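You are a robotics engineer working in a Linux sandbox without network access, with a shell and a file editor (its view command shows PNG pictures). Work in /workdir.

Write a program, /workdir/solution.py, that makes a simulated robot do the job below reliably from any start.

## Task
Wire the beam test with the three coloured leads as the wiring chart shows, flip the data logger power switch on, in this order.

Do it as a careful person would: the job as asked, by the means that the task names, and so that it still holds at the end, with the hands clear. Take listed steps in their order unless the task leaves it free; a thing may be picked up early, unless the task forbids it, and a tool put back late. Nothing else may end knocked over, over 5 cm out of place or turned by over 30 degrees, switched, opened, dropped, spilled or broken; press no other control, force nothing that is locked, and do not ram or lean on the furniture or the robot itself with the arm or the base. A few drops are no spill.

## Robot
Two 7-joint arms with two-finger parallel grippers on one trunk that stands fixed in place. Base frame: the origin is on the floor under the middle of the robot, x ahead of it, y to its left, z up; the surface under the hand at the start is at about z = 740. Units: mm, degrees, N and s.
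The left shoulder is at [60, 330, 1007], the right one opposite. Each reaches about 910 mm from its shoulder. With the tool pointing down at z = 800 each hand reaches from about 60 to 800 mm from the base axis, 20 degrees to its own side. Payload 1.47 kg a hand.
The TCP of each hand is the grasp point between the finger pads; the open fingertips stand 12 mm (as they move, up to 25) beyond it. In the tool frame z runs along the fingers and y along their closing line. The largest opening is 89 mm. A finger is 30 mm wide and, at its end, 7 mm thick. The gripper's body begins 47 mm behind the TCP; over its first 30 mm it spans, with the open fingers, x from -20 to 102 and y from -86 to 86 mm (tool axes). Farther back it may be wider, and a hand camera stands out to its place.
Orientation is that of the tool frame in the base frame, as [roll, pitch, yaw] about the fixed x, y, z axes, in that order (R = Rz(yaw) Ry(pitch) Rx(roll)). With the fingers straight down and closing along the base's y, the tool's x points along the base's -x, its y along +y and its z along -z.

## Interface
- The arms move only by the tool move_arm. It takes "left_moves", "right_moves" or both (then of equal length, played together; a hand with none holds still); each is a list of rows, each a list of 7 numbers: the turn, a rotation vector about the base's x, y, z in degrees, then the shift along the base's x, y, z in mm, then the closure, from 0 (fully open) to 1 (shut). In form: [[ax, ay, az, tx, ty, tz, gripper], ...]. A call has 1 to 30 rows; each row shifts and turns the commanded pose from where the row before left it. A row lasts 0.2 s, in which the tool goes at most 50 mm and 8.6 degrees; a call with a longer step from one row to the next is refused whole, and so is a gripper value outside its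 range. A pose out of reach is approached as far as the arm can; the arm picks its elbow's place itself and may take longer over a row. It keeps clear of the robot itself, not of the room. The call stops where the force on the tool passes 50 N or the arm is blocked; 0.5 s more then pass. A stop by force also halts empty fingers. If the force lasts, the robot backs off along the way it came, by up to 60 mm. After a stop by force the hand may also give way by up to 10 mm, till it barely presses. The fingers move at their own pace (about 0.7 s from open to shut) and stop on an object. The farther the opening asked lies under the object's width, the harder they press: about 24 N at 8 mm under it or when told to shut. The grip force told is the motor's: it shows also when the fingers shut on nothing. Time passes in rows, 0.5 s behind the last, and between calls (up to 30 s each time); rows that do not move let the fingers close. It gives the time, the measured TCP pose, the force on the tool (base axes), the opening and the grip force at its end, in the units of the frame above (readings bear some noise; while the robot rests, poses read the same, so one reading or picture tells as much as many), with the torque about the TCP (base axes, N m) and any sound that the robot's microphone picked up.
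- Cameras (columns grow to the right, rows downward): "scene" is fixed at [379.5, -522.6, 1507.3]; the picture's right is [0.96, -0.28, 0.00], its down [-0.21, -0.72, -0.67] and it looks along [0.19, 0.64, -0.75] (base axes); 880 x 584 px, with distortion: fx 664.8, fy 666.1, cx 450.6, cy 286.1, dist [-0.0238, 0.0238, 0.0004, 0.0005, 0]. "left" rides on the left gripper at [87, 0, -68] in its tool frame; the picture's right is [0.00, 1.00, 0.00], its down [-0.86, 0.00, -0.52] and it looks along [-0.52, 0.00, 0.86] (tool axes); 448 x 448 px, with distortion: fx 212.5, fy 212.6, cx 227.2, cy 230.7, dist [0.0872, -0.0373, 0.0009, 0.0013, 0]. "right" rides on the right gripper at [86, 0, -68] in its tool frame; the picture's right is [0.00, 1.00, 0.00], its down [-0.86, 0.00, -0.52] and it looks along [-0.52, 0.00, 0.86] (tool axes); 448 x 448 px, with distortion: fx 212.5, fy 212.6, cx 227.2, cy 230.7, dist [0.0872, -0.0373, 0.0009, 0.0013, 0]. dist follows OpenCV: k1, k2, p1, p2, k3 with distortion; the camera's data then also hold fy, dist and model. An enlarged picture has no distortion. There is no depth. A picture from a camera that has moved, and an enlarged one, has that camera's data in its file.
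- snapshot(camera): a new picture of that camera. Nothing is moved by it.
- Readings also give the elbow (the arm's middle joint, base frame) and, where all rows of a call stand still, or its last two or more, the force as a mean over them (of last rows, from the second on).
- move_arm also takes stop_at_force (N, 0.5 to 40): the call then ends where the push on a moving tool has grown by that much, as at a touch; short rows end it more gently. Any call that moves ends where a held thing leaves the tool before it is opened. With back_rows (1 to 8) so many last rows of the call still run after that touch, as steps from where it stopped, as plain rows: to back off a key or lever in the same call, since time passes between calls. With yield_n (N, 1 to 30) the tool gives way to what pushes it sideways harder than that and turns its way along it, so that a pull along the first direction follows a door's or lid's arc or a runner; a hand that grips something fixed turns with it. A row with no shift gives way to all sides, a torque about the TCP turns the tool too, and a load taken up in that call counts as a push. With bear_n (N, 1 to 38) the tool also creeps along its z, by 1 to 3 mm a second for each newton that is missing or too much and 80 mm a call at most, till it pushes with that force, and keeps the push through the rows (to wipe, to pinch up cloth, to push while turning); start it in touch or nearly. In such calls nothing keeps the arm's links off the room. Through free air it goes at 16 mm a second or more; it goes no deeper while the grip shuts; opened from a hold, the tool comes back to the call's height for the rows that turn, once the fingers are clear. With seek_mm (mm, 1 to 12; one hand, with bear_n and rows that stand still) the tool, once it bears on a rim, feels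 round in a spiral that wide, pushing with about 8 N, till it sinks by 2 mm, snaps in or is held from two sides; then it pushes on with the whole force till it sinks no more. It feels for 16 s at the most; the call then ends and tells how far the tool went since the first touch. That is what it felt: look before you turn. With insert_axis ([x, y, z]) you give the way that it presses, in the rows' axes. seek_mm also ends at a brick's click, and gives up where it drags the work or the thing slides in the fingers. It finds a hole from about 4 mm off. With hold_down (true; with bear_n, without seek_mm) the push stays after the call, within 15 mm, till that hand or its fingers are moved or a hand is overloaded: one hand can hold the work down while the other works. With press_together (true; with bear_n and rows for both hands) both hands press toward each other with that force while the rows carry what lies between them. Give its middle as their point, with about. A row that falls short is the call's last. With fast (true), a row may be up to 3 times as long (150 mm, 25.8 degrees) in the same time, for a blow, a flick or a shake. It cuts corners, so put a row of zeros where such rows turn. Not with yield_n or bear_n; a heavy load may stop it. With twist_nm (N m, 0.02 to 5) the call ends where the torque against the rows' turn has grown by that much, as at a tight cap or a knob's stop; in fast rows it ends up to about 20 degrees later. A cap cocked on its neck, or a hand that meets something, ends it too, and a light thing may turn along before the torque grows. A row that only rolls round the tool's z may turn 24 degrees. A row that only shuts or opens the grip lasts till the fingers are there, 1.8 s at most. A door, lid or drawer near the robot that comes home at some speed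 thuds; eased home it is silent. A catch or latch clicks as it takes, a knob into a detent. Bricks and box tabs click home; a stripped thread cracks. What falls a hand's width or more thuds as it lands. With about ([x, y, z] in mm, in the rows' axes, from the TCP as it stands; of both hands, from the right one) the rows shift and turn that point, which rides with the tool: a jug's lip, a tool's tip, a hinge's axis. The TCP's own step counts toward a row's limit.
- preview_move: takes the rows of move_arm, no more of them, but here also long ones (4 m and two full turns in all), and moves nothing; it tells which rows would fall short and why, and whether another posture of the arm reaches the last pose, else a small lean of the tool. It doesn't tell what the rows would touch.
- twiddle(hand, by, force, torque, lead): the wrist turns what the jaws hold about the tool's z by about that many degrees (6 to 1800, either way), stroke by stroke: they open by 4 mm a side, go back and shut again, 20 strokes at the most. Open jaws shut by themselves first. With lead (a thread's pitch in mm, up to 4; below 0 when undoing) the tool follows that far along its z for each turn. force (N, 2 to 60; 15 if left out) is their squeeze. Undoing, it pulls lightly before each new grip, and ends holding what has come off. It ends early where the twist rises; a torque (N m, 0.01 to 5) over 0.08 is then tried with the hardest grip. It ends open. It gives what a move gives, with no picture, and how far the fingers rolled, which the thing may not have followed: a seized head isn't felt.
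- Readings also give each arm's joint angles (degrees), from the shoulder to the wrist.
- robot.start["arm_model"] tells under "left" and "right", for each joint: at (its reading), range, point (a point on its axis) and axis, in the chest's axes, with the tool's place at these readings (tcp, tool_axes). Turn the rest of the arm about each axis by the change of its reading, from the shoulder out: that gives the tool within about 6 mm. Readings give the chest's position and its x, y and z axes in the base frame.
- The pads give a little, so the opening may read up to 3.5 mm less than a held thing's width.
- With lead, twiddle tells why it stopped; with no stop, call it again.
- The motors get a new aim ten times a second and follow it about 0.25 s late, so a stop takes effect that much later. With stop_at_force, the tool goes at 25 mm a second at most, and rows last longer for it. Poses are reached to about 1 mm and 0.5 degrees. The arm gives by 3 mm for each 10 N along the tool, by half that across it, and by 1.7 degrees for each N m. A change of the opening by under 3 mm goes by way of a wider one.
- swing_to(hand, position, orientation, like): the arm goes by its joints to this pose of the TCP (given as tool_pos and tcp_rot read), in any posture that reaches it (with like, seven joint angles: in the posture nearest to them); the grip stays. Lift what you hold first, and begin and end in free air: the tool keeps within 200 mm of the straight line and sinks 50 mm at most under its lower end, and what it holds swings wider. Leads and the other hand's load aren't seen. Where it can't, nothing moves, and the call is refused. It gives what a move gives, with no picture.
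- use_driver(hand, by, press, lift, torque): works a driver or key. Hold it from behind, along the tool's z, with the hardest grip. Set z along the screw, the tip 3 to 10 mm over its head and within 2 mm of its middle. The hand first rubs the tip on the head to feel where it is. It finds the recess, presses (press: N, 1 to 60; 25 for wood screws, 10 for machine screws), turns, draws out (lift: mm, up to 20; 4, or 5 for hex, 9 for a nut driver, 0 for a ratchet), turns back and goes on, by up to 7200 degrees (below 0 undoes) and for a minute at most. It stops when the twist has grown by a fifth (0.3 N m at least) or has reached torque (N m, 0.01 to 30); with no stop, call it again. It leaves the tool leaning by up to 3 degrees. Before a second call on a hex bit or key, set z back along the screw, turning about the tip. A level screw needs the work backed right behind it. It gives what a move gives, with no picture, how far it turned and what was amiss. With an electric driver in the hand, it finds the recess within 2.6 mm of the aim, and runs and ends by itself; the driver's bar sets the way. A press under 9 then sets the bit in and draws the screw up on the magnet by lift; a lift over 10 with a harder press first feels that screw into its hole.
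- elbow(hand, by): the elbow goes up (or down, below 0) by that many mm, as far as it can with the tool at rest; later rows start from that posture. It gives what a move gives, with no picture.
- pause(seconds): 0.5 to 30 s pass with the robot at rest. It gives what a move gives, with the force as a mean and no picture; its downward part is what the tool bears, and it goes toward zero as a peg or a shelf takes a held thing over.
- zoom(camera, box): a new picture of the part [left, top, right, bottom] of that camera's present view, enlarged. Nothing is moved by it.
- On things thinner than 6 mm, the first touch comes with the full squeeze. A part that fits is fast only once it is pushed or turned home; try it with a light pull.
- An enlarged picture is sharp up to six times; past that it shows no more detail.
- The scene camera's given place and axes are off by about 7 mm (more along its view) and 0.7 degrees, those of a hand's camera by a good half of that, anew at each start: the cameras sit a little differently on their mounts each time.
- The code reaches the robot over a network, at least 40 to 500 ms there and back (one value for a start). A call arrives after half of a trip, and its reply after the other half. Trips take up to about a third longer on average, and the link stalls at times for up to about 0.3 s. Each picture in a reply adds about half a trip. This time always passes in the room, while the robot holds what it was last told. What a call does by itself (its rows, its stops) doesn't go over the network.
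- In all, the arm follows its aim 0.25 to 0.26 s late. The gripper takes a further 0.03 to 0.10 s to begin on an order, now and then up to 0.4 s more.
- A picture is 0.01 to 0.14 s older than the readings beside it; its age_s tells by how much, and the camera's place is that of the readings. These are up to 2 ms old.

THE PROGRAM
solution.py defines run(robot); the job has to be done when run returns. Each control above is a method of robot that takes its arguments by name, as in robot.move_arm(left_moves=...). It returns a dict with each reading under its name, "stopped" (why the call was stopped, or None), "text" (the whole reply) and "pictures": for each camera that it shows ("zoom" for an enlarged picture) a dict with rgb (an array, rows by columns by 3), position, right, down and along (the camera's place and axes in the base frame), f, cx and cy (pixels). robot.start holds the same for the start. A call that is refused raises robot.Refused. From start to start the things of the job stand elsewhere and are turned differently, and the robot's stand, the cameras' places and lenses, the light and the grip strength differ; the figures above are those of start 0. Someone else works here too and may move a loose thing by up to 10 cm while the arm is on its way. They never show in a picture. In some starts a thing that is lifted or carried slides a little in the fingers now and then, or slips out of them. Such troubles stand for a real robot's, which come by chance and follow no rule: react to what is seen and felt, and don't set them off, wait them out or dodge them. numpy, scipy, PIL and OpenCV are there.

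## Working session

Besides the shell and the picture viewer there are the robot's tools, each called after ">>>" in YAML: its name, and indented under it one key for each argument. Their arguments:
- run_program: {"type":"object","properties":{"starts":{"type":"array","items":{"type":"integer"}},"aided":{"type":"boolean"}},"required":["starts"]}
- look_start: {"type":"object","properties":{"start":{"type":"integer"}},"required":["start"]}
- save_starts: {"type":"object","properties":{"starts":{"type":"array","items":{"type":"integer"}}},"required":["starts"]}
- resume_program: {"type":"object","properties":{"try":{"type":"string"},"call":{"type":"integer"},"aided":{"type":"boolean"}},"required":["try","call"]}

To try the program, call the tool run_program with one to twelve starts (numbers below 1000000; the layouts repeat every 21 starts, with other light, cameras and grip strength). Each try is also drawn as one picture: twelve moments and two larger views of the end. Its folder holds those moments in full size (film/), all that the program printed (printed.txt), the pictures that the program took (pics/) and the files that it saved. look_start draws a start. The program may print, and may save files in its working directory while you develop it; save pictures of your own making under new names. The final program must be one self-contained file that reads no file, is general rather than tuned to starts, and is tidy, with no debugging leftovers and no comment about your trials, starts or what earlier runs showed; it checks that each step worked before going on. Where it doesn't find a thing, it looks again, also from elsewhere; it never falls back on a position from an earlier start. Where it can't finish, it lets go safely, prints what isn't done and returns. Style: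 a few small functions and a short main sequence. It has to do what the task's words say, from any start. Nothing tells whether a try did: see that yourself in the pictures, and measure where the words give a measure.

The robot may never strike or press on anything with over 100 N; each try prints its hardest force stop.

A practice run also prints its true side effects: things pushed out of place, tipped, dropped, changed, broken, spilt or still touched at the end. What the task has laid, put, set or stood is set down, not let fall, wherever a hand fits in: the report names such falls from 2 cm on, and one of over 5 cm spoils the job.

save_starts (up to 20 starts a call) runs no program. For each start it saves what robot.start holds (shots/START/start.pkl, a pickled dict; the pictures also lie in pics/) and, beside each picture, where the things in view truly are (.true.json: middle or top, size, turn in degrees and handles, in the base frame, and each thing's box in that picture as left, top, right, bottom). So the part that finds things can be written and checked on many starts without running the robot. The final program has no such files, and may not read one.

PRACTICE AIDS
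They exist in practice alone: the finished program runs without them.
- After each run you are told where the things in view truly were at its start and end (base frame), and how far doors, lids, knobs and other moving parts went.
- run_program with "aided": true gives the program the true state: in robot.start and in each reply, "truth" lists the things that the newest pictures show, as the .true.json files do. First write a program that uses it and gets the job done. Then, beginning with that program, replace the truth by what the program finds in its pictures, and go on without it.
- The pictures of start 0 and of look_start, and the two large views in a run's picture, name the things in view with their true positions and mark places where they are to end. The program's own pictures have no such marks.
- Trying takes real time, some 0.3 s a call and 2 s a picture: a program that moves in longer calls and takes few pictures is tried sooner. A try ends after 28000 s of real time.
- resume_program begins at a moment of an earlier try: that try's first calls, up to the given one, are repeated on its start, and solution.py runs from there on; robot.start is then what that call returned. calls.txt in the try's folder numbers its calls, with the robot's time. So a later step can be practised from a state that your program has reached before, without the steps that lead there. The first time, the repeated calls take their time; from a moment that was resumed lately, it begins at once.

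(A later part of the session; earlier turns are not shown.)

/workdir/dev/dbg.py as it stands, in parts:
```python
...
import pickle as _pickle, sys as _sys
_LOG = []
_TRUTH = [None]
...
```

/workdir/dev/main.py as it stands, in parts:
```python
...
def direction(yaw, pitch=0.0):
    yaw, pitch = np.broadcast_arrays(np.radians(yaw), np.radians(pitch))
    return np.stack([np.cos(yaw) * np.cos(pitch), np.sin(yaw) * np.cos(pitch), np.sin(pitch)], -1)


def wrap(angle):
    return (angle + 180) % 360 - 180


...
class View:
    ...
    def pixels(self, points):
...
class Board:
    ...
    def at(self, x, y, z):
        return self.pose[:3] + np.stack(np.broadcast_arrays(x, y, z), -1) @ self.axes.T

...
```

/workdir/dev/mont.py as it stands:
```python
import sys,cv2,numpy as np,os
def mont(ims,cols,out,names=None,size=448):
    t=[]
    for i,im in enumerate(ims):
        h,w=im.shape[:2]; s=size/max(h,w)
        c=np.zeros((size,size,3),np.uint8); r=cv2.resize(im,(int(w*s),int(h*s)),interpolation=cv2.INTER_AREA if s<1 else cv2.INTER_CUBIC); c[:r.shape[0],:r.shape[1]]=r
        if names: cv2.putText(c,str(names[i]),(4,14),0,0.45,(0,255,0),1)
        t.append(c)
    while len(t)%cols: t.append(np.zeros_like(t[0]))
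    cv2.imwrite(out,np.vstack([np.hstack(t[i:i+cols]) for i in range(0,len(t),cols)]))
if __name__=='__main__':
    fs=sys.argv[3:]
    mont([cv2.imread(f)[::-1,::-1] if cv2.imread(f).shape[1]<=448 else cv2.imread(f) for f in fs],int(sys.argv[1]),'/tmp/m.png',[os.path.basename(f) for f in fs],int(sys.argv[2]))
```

```bash
cd /workdir; D=$(ls -d runs/*|tail -1); grep -v '^\.\.\.\|snapshot\| zoom ' $D/printed.txt | cut -c1-230 | head -70
```

```text
1 3.8 L spread_elbow [470.4, 300.0, 980.4] 0 F [-0.7, -0.6, 0.5] w 88.8 q [-89, 64, 118, 132, -60, 84, -130]
2 7.8 R spread_elbow [469.9, -300.7, 980.1] 0 F [0.4, 0.1, 0.1] w 88.8 q [-89, 64, 118, 132, -60, 84, -130]
3 10.1 L go<find_board<find_board [484.3, 150.4, 914.4] -10 F [-0.2, -0.9, 0.0] w 88.8 q [-76, 57, 106, 149, -102, 57, -98]
5 12.3 L go<calibrate [560.6, 200.6, 893.4] -1 F [1.0, -0.7, -0.3] w 88.8 q [-73, 58, 94, 141, -116, 56, -91]
7 14.9 L go<calibrate [607.6, 259.6, 862.3] -16 F [0.3, -0.1, -0.8] w 88.8 q [-64, 63, 87, 116, -76, 64, -144]
9 17.4 L go<calibrate [594.7, 188.5, 869.5] -1 F [-0.8, 0.2, 0.5] w 88.8 q [-37, 48, 78, 113, -84, 80, -104]
11 20.2 L go<calibrate [593.8, 206.4, 869.2] 19 F [-0.2, 0.4, 0.3] w 88.8 q [-70, 66, 86, 128, -92, 44, -101]
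13 23.0 L go<calibrate [595.7, 133.0, 855.9] 44 F [-0.3, 0.7, -0.5] w 88.8 q [-32, 54, 77, 105, -76, 78, -68]
15 25.8 L go<calibrate [634.9, 198.3, 853.2] -1 F [-0.9, 0.7, -0.3] w 88.8 q [-46, 64, 82, 102, -74, 72, -127]
ADJUST [ 6.9949e+02  6.5570e+01  7.9438e+02 -4.0000e-02  1.7200e+00  6.9000e-01
 -2.9300e+00 -2.0000e-01 -2.4000e-01 -2.2000e-01] [5, 3, 3, 4, 4, 4] rms 0.11
17 28.6 L go<read_chart [581.8, 123.6, 956.7] 0 F [-0.7, -0.4, -0.2] w 88.8 q [-60, 47, 96, 134, -116, 59, -80]
20 32.3 L go<park [466.8, 299.8, 961.3] 0 F [0.7, 0.0, 0.3] w 88.8 q [-91, 62, 116, 134, -60, 81, -130]
21 35.1 R go<calibrate [555.4, -64.9, 901.1] 0 F [-0.4, 0.1, 0.2] w 88.8 q [-43, 46, 87, 129, -106, 61, -78]
23 37.7 R go<calibrate [603.5, -124.2, 859.5] 15 F [-0.2, -2.0, 0.5] w 88.8 q [-44, 60, 82, 110, -76, 64, -130]
25 40.4 R go<calibrate [591.0, -55.6, 872.7] 0 F [0.3, 0.0, -0.6] w 88.8 q [-9, 51, 67, 94, -78, 87, -99]
27 43.2 R go<calibrate [589.2, -69.4, 872.4] -20 F [0.0, 0.2, 0.9] w 88.8 q [-47, 58, 81, 120, -93, 44, -83]
29 46.0 R go<calibrate [594.9, -0.2, 859.7] -45 F [-0.3, 0.3, -0.1] w 88.8 q [-5, 58, 68, 84, -72, 83, -64]
31 48.8 R go<calibrate [630.5, -65.8, 856.8] 0 F [0.6, 0.1, -1.0] w 88.8 q [-25, 62, 77, 92, -72, 72, -117]
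ADJUST [ 7.0073e+02  6.4590e+01  7.9415e+02 -1.4000e-01  2.1100e+00 -3.2600e+00
 -5.3700e+00 -9.0000e-02  2.8000e-01  6.0000e-02] [5, 5, 4, 5, 4, 3] rms 0.13
33 52.6 R go<park [463.8, -298.5, 959.1] 0 F [0.0, 0.2, -0.8] w 88.8 q [-90, 63, 116, 134, -61, 82, -129]
===== red IN
34 53.8 R go<park [467.4, -300.8, 961.4] 0 F [0.8, -0.3, -1.2] w 88.8 q [-90, 63, 116, 134, -61, 82, -129]
35 56.2 L go<survey<plug_in [543.2, 132.8, 926.2] 0 F [-0.3, 0.6, -0.3] w 88.8 q [-56, 50, 96, 123, -72, 66, -110]
ADJUST [ 6.9945e+02  6.5230e+01  7.9419e+02 -4.0000e-02  1.7200e+00  6.9000e-01
 -2.9300e+00 -2.0000e-01 -2.4000e-01 -2.2000e-01] [7] rms 0.03
PREVIEW left hand would fall short: row 3, 4 (row 3: joint 7 at its end (1 is at the shoulder); short by 3.0 mm and 2.0 degrees; another posture of the arm reaches the last pose)
PREVIEW every row is in reach
39 60.1 L go<pick<plug_in [626.5, 122.5, 834.4] -44 F [0.3, 0.9, 0.1] w 30.7 q [-38, 68, 81, 99, -71, 68, -166]
41 62.2 L go<pick<plug_in [627.9, 121.0, 796.8] -44 F [0.5, 0.1, 0.1] w 30.7 q [-37, 71, 77, 99, -75, 66, -166]
42 65.3 L feel<pick<plug_in [626.5, 121.9, 779.2] -44 F [-0.3, 0.2, 0.5] w 30.7 q [-37, 72, 76, 100, -76, 64, -165] stopped in row 11 (left hand): TOUCH
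TOUCH [-70.3  54.1 -36.2]
43 66.9 L shift<pick<plug_in [626.5, 121.9, 779.2] -44 F [0.1, 0.3, 0.3] w 30.7 q [-37, 72, 76, 100, -76, 64, -165]
44 68.5 L grip<pick<plug_in [626.5, 121.5, 779.5] -44 F [0.8, 0.5, -0.7] w 15.2 q [-37, 72, 76, 100, -76, 64, -165]
45 71.5 L go<plug_in [594.7, 131.4, 817.7] 0 F [0.9, 0.2, -0.3] w 15.2 q [-39, 60, 76, 108, -74, 65, -116]
47 73.6 L go<plug_in [635.6, 131.0, 813.8] 0 F [0.1, -0.8, -0.6] w 15.2 q [-34, 63, 73, 98, -73, 66, -121]
49 76.0 L shift<plug_in [643.4, 132.7, 813.7] 0 F [-0.1, -0.4, -0.4] w 14.6 q [-33, 63, 73, 97, -73, 66, -122]
50 79.4 L feel<plug_in [662.6, 131.6, 813.7] 0 F [-2.7, -0.6, -2.0] w 14.6 q [-30, 65, 72, 91, -72, 67, -124]
DEPTH [14.4 65.8  0.3]
51 83.2 R go<steady<plug_in [719.5, -67.5, 873.6] 0 F [-0.4, 0.2, 0.2] w 0.0 q [-14, 67, 72, 70, -74, 73, -127]
52 85.6 R feel<steady<plug_in [719.6, -68.3, 864.4] 0 F [-0.3, 0.8, 1.0] w 0.0 q [-15, 67, 72, 71, -74, 72, -127] stopped in row 8 (right hand): TOUCH
TOP [  25.8 -133.5   49.5]
53 87.5 R shift<steady<plug_in [719.4, -68.5, 864.4] 0 F [1.4, -1.6, 8.2] w 0.0 q [-15, 67, 71, 72, -74, 72, -126]
54 89.1 R shift<steady<plug_in [719.2, -68.6, 864.4] 0 F [2.5, 0.0, 12.6] w 0.0 q [-15, 67, 71, 72, -74, 71, -126]
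55 90.7 R shift<steady<plug_in [719.1, -68.6, 864.4] 0 F [4.9, -0.3, 16.9] w 0.0 q [-15, 67, 71, 73, -75, 71, -126]
56 92.3 R shift<steady<plug_in [719.1, -68.6, 864.4] 0 F [3.7, -0.9, 18.2] w 0.0 q [-16, 67, 71, 73, -75, 71, -126]
57 97.3 L feel<plug_in [679.5, 131.4, 814.0] 0 F [-12.2, 2.8, 3.2] w 14.6 q [-27, 67, 72, 86, -72, 69, -127] heard: snap
DEPTH [31.1 65.7  0.6]
58 99.0 L shift<plug_in [679.5, 131.4, 813.9] 0 F [-9.5, 1.3, 2.8] w 14.6 q [-27, 67, 72, 86, -72, 69, -127]
59 100.8 L grip<plug_in [679.2, 131.5, 814.2] 0 F [0.1, 0.2, 0.3] w 25.1 q [-27, 67, 71, 86, -72, 69, -127]
60 102.4 R go<plug_in [716.3, -68.3, 910.0] 0 F [-0.2, 0.3, 0.9] w 0.0 q [-14, 63, 72, 69, -70, 75, -128]
61 105.8 R go<park<plug_in [466.5, -301.7, 963.3] 0 F [0.6, 0.6, 0.7] w 89.0 q [-92, 60, 116, 134, -59, 80, -131]
62 107.7 L go<plug_in [672.3, 131.8, 863.5] 0 F [-0.2, -0.4, 0.3] w 25.1 q [-29, 62, 75, 87, -68, 72, -127]
64 109.8 L go<plug_in [633.7, 130.1, 914.4] 0 F [-1.0, 0.0, 0.0] w 25.1 q [-36, 56, 82, 94, -64, 75, -125]
===== red TIP
65 111.0 R go<park [466.2, -300.4, 960.7] 0 F [-0.7, -0.4, 0.1] w 89.0 q [-92, 60, 116, 134, -59, 79, -131]
66 113.0 L go<survey<plug_in [541.3, 246.3, 924.9] 0 F [0.4, -0.4, 0.3] w 88.8 q [-78, 53, 102, 131, -72, 63, -122]
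ADJUST [ 6.9962e+02  6.5290e+01  7.9429e+02 -5.0000e-02  1.7200e+00  6.9000e-01
 -2.9300e+00 -2.0000e-01 -2.4000e-01 -2.2000e-01] [4] rms 0.04
PREVIEW every row is in reach
69 116.6 L go<pick<plug_in [611.5, 331.1, 835.1] 44 F [0.2, 0.2, 0.1] w 31.7 q [-59, 54, 76, 110, -68, 67, -93]
71 118.7 L go<pick<plug_in [612.7, 332.7, 799.9] 44 F [-0.1, -0.5, 0.3] w 31.7 q [-58, 56, 72, 110, -72, 64, -91]
72 121.9 L feel<pick<plug_in [611.2, 333.9, 779.1] 44 F [0.3, -0.4, 0.4] w 31.7 q [-57, 57, 70, 111, -74, 62, -90] stopped in row 12 (left hand): TOUCH
TOUCH [-85.9 271.1 -36.4]
73 123.6 L shift<pick<plug_in [611.0, 333.3, 780.0] 44 F [-0.4, -0.1, 0.0] w 31.7 q [-57, 57, 70, 111, -74, 62, -90]
74 125.0 L grip<pick<plug_in [611.0, 333.3, 780.0] 44 F [-0.9, -0.4, -0.8] w 14.9 q [-57, 57, 70, 111, -74, 62, -89]
75 128.0 L go<plug_in [596.5, 244.2, 816.6] 0 F [-0.7, -0.2, -0.9] w 14.9 q [-56, 59, 78, 115, -74, 62, -126]
77 130.1 L go<plug_in [637.1, 247.6, 815.2] 0 F [-0.6, 0.4, -0.1] w 14.9 q [-50, 61, 75, 106, -73, 63, -130]
79 132.4 L shift<plug_in [642.8, 244.3, 814.3] 0 F [0.8, -0.7, 0.7] w 14.9 q [-49, 62, 75, 104, -73, 63, -130]
```

```bash
cd /workdir; sed -i "s/print(('.' \* 99 + '\\\\n') \* 32, end='')/print(' ' * 2600 + '.')/; s/^_LOG = \[\]/_LOG = []; np.set_printoptions(suppress=True, linewidth=200, precision=2)/" dev/dbg.py; D=$(ls -d runs/*|tail -1); grep  '=====\|DEPTH\|feel<plug\|switch\|SW\|TOUCH \[' $D/printed.txt | grep -v 'snapshot\| zoom '| sed 's/ q \[[^]]*\]//'| cut -c1-200 | tail -n +7; python3 dev/mont.py 4 360 $(ls $D/pics/*zoom.png | sed -n '1p;3p;4p;5p;13p;21p;22p;23p;25p;26p;27p')
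```

```text
===== red TIP
TOUCH [-85.9 271.1 -36.4]
80 135.8 L feel<plug_in [661.0, 245.1, 813.9] 0 F [-2.6, 0.7, 0.5] w 14.9
DEPTH [ 13.1 179.7   0. ]
87 154.7 L feel<plug_in [678.3, 245.2, 814.3] 0 F [1.2, -0.4, -0.5] w 14.9 heard: snap stopped in row 22 (left hand): TOUCH
DEPTH [ 30.3 179.8   0.4]
===== blue OUT
TOUCH [-70.5 -55.  -36.5]
110 193.7 L feel<plug_in [660.2, 59.2, 814.7] 0 F [-5.2, -1.7, 1.6] w 14.7
DEPTH [12.  -6.7 -0.4]
117 210.4 L feel<plug_in [670.1, 59.2, 815.2] 0 F [2.7, -0.4, -1.1] w 14.7 stopped in row 15 (left hand): TOUCH
DEPTH [21.7 -6.6  0. ]
===== blue CH 2
TOUCH [-101.1 -211.9  -36.2]
140 251.1 R feel<plug_in [661.1, -89.1, 814.7] 0 F [-3.3, -1.0, 1.4] w 14.5
DEPTH [  11.6 -154.8   -0.2]
147 269.5 R feel<plug_in [679.3, -89.6, 815.1] 0 F [-2.9, -0.5, -0.1] w 14.5 heard: snap stopped in row 24 (right hand): TOUCH
DEPTH [  29.6 -155.4    0.2]
===== yellow FORCE
TOUCH [-144.9  229.   -36.1]
170 311.7 L feel<plug_in [657.2, 325.4, 812.7] 0 F [1.5, -3.2, -0.9] w 14.7 stopped in row 13 (left hand): TOUCH
DEPTH [ 10.7 259.    0.4]
177 328.4 L feel<plug_in [665.4, 325.5, 813.3] 0 F [3.7, -0.4, 0.5] w 14.7 stopped in row 15 (left hand): TOUCH
DEPTH [ 18.8 259.1   1. ]
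===== yellow CH 1
TOUCH [-149.4 -154.   -36.2]
200 371.4 R feel<plug_in [660.0, -40.2, 815.9] 0 F [-4.6, 2.1, -1.1] w 14.9
DEPTH [  11.  -105.6    0.3]
207 389.9 R feel<plug_in [678.2, -39.8, 815.7] 0 F [-2.2, 0.0, 1.2] w 14.9 heard: snap stopped in row 24 (right hand): TOUCH
DEPTH [ 2.900e+01 -1.052e+02  1.000e-01]
215 403.8 R go<survey<switch_on [544.5, -135.7, 922.3] 0 F [0.6, 0.5, -0.4] w 88.1
217 406.5 R go<switch_on [663.5, -167.1, 869.7] 0 F [0.2, 0.1, -0.4] w 0.1
219 409.6 R go<switch_on [664.9, -167.8, 800.5] 0 F [-0.1, 0.2, -0.1] w 0.1
220 416.6 R feel<switch_on [663.8, -197.0, 801.3] 0 F [-3.9, 1.1, 2.0] w 0.1 heard: click
SW [ -32.8 -261.9  -13.9]
221 419.0 R go<switch_on [667.6, -167.5, 870.5] 0 F [-0.3, 0.3, 0.8] w 0.1 heard: click
```

View /tmp/m.png

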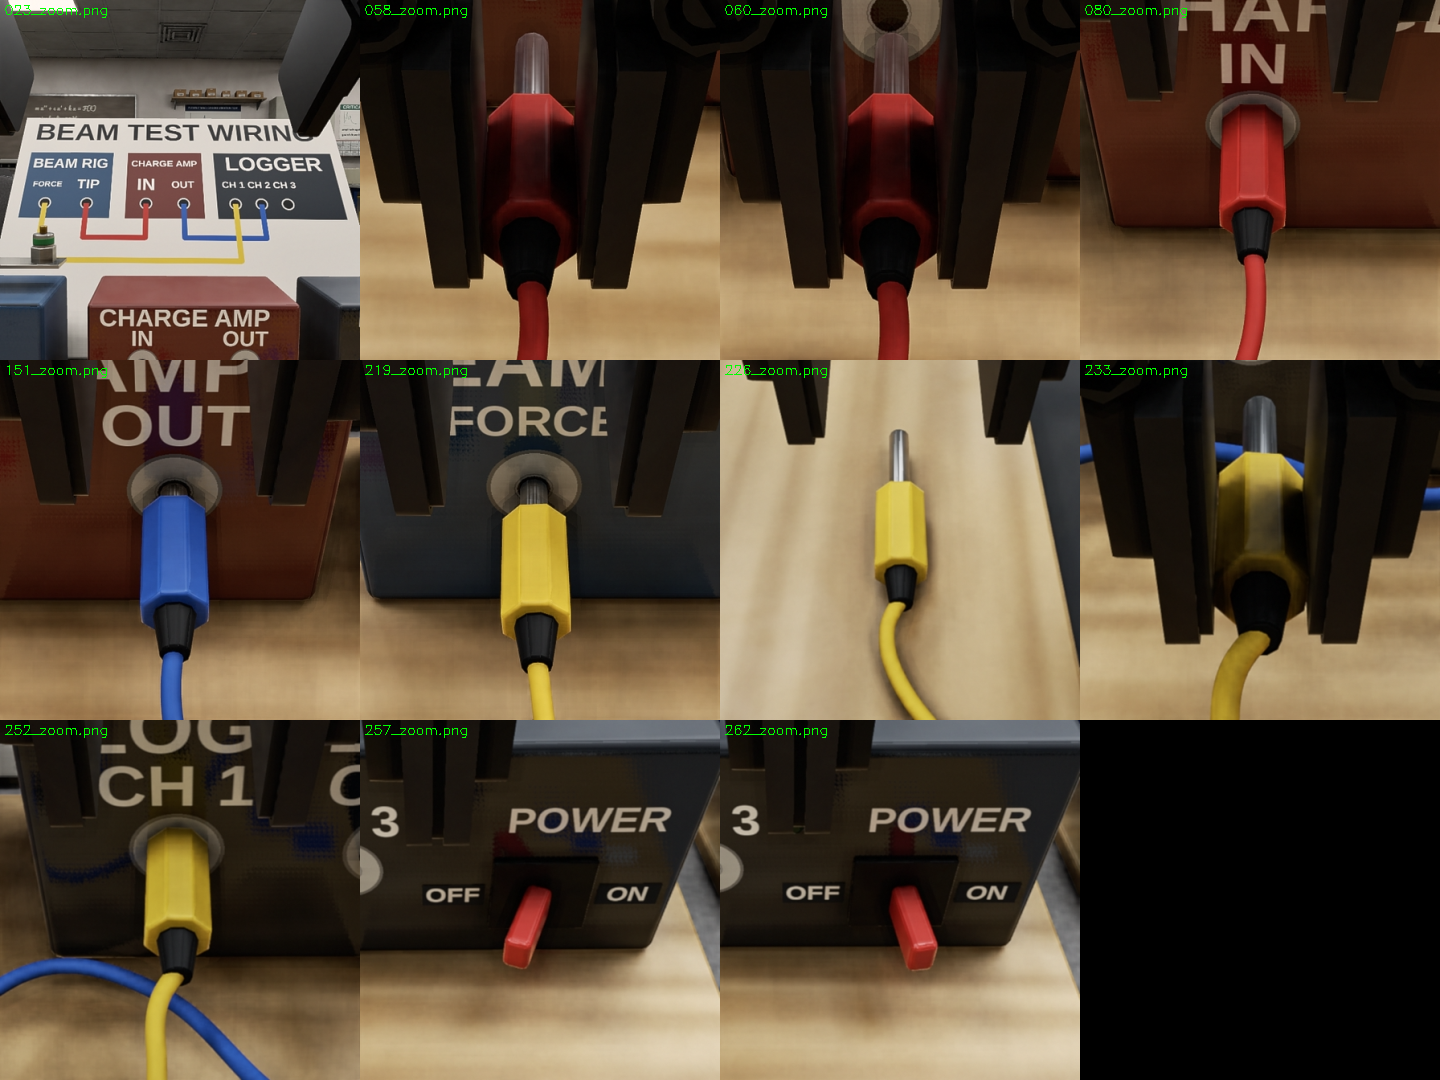

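View /workdir/runs/010_start0/film.png

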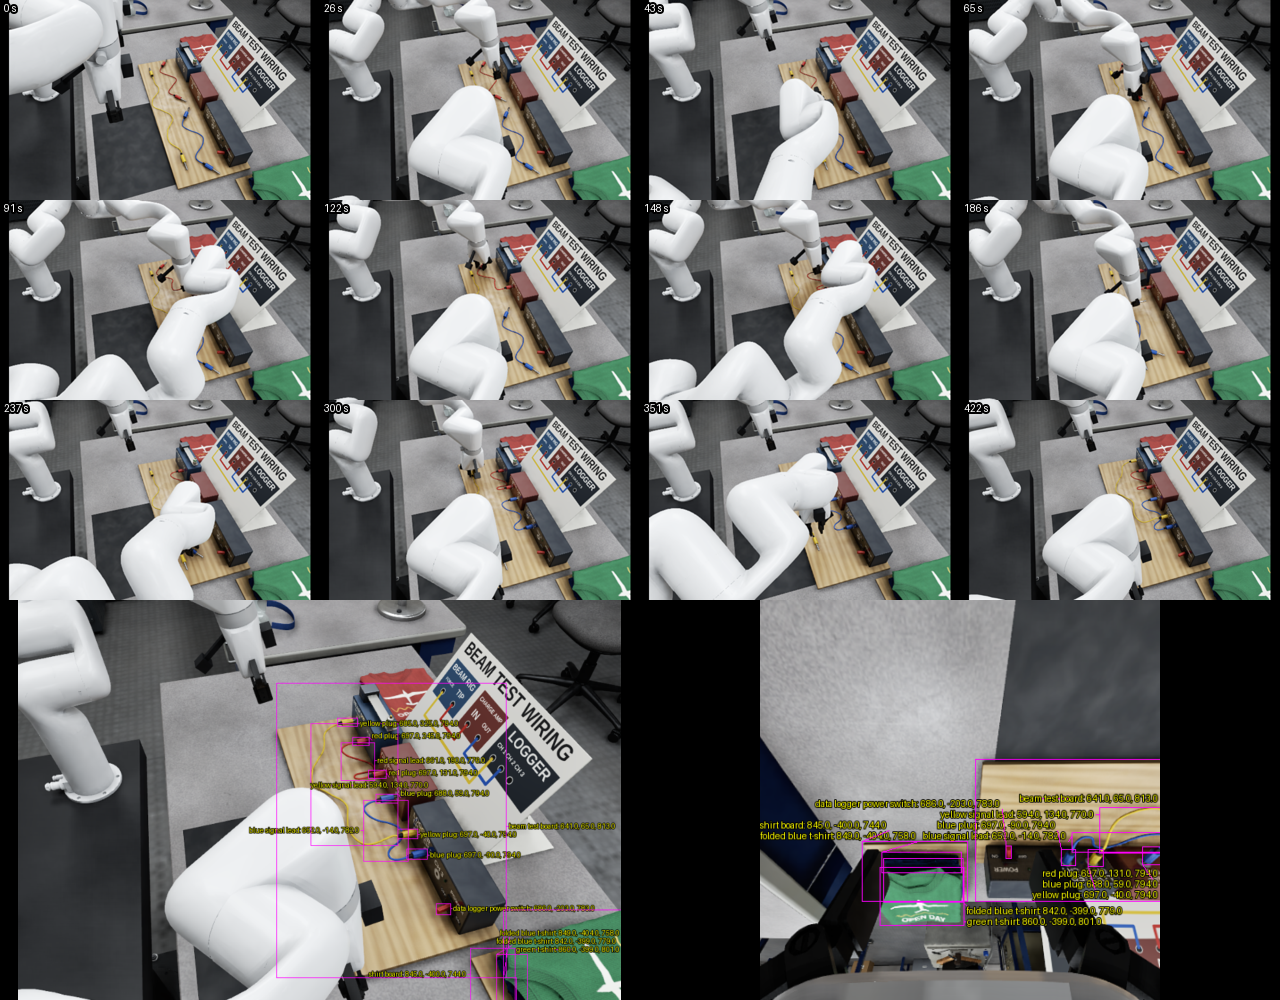

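```bash
cd /workdir/dev; cat > common.py <<'EOF'
import pickle,json,glob,cv2,numpy as np,sys,time
import main as M
from mont import mont
np.set_printoptions(precision=1,suppress=True,linewidth=200)
def load(run):
    L=pickle.load(open(glob.glob(f'/workdir/runs/{run}*/log.pkl')[0],'rb'))
    for l in L:
        l['pic']['rgb']=cv2.imdecode(l['pic']['rgb'],1); l['view']=M.View(l['pic'],l['mount']); l['run']=run
        l['B']=M.Board(l['board']) if l['board'] is not None else None
    return L
def plugs(truth):
    out=[]
    for t in truth or []:
        if 'plug' in t['name']:
            yaw,pitch=M.wrap(t['yaw']+90),t['tilt']-90
            out.append((t['name'].split()[0],np.r_[t['centre']-10.5*M.direction(yaw,pitch),yaw,pitch]))
    return out
def shots():
    for s in sorted(int(d.split('/')[-1]) for d in glob.glob('/workdir/shots/*')):
        d=pickle.load(open(f'/workdir/shots/{s}/start.pkl','rb'))
        T={c:json.load(open(f'/workdir/shots/{s}/pics/000_{c}.true.json'))['things'] for c in ('left','right','scene')}
        p=[t['pivot'] for c in T for t in T[c] if 'pivot' in t][0]
        for c in ('left','right'):
            yield dict(run=s,side=c,view=M.View(d['pictures'][c],np.zeros(6)),B=M.Board([p[0],p[1]+266,794.5,0]),truth=T[c])
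EOF
cat > t4.py <<'EOF'
from common import *
ims=[]
for l in shots():
    x,y=np.meshgrid(np.arange(10,-200,-1.5),np.arange(340,-100,-1.5) if l['side']=='left' else np.arange(100,-340,-1.5),indexing='ij')
    px=l['view'].pixels(l['B'].at(x,y,-35.5)).astype(np.float32)
    im=cv2.remap(l['view'].rgb,px[...,0],px[...,1],cv2.INTER_LINEAR)[...,::-1].copy(); cv2.putText(im,str(l['run']),(2,12),0,.5,(0,255,0)); ims.append(im)
cv2.imwrite('/tmp/m.png',np.vstack([np.hstack(ims[i:i+6]) for i in range(0,48,6)]))
EOF
python3 t4.py
```

```text
(no output)
```

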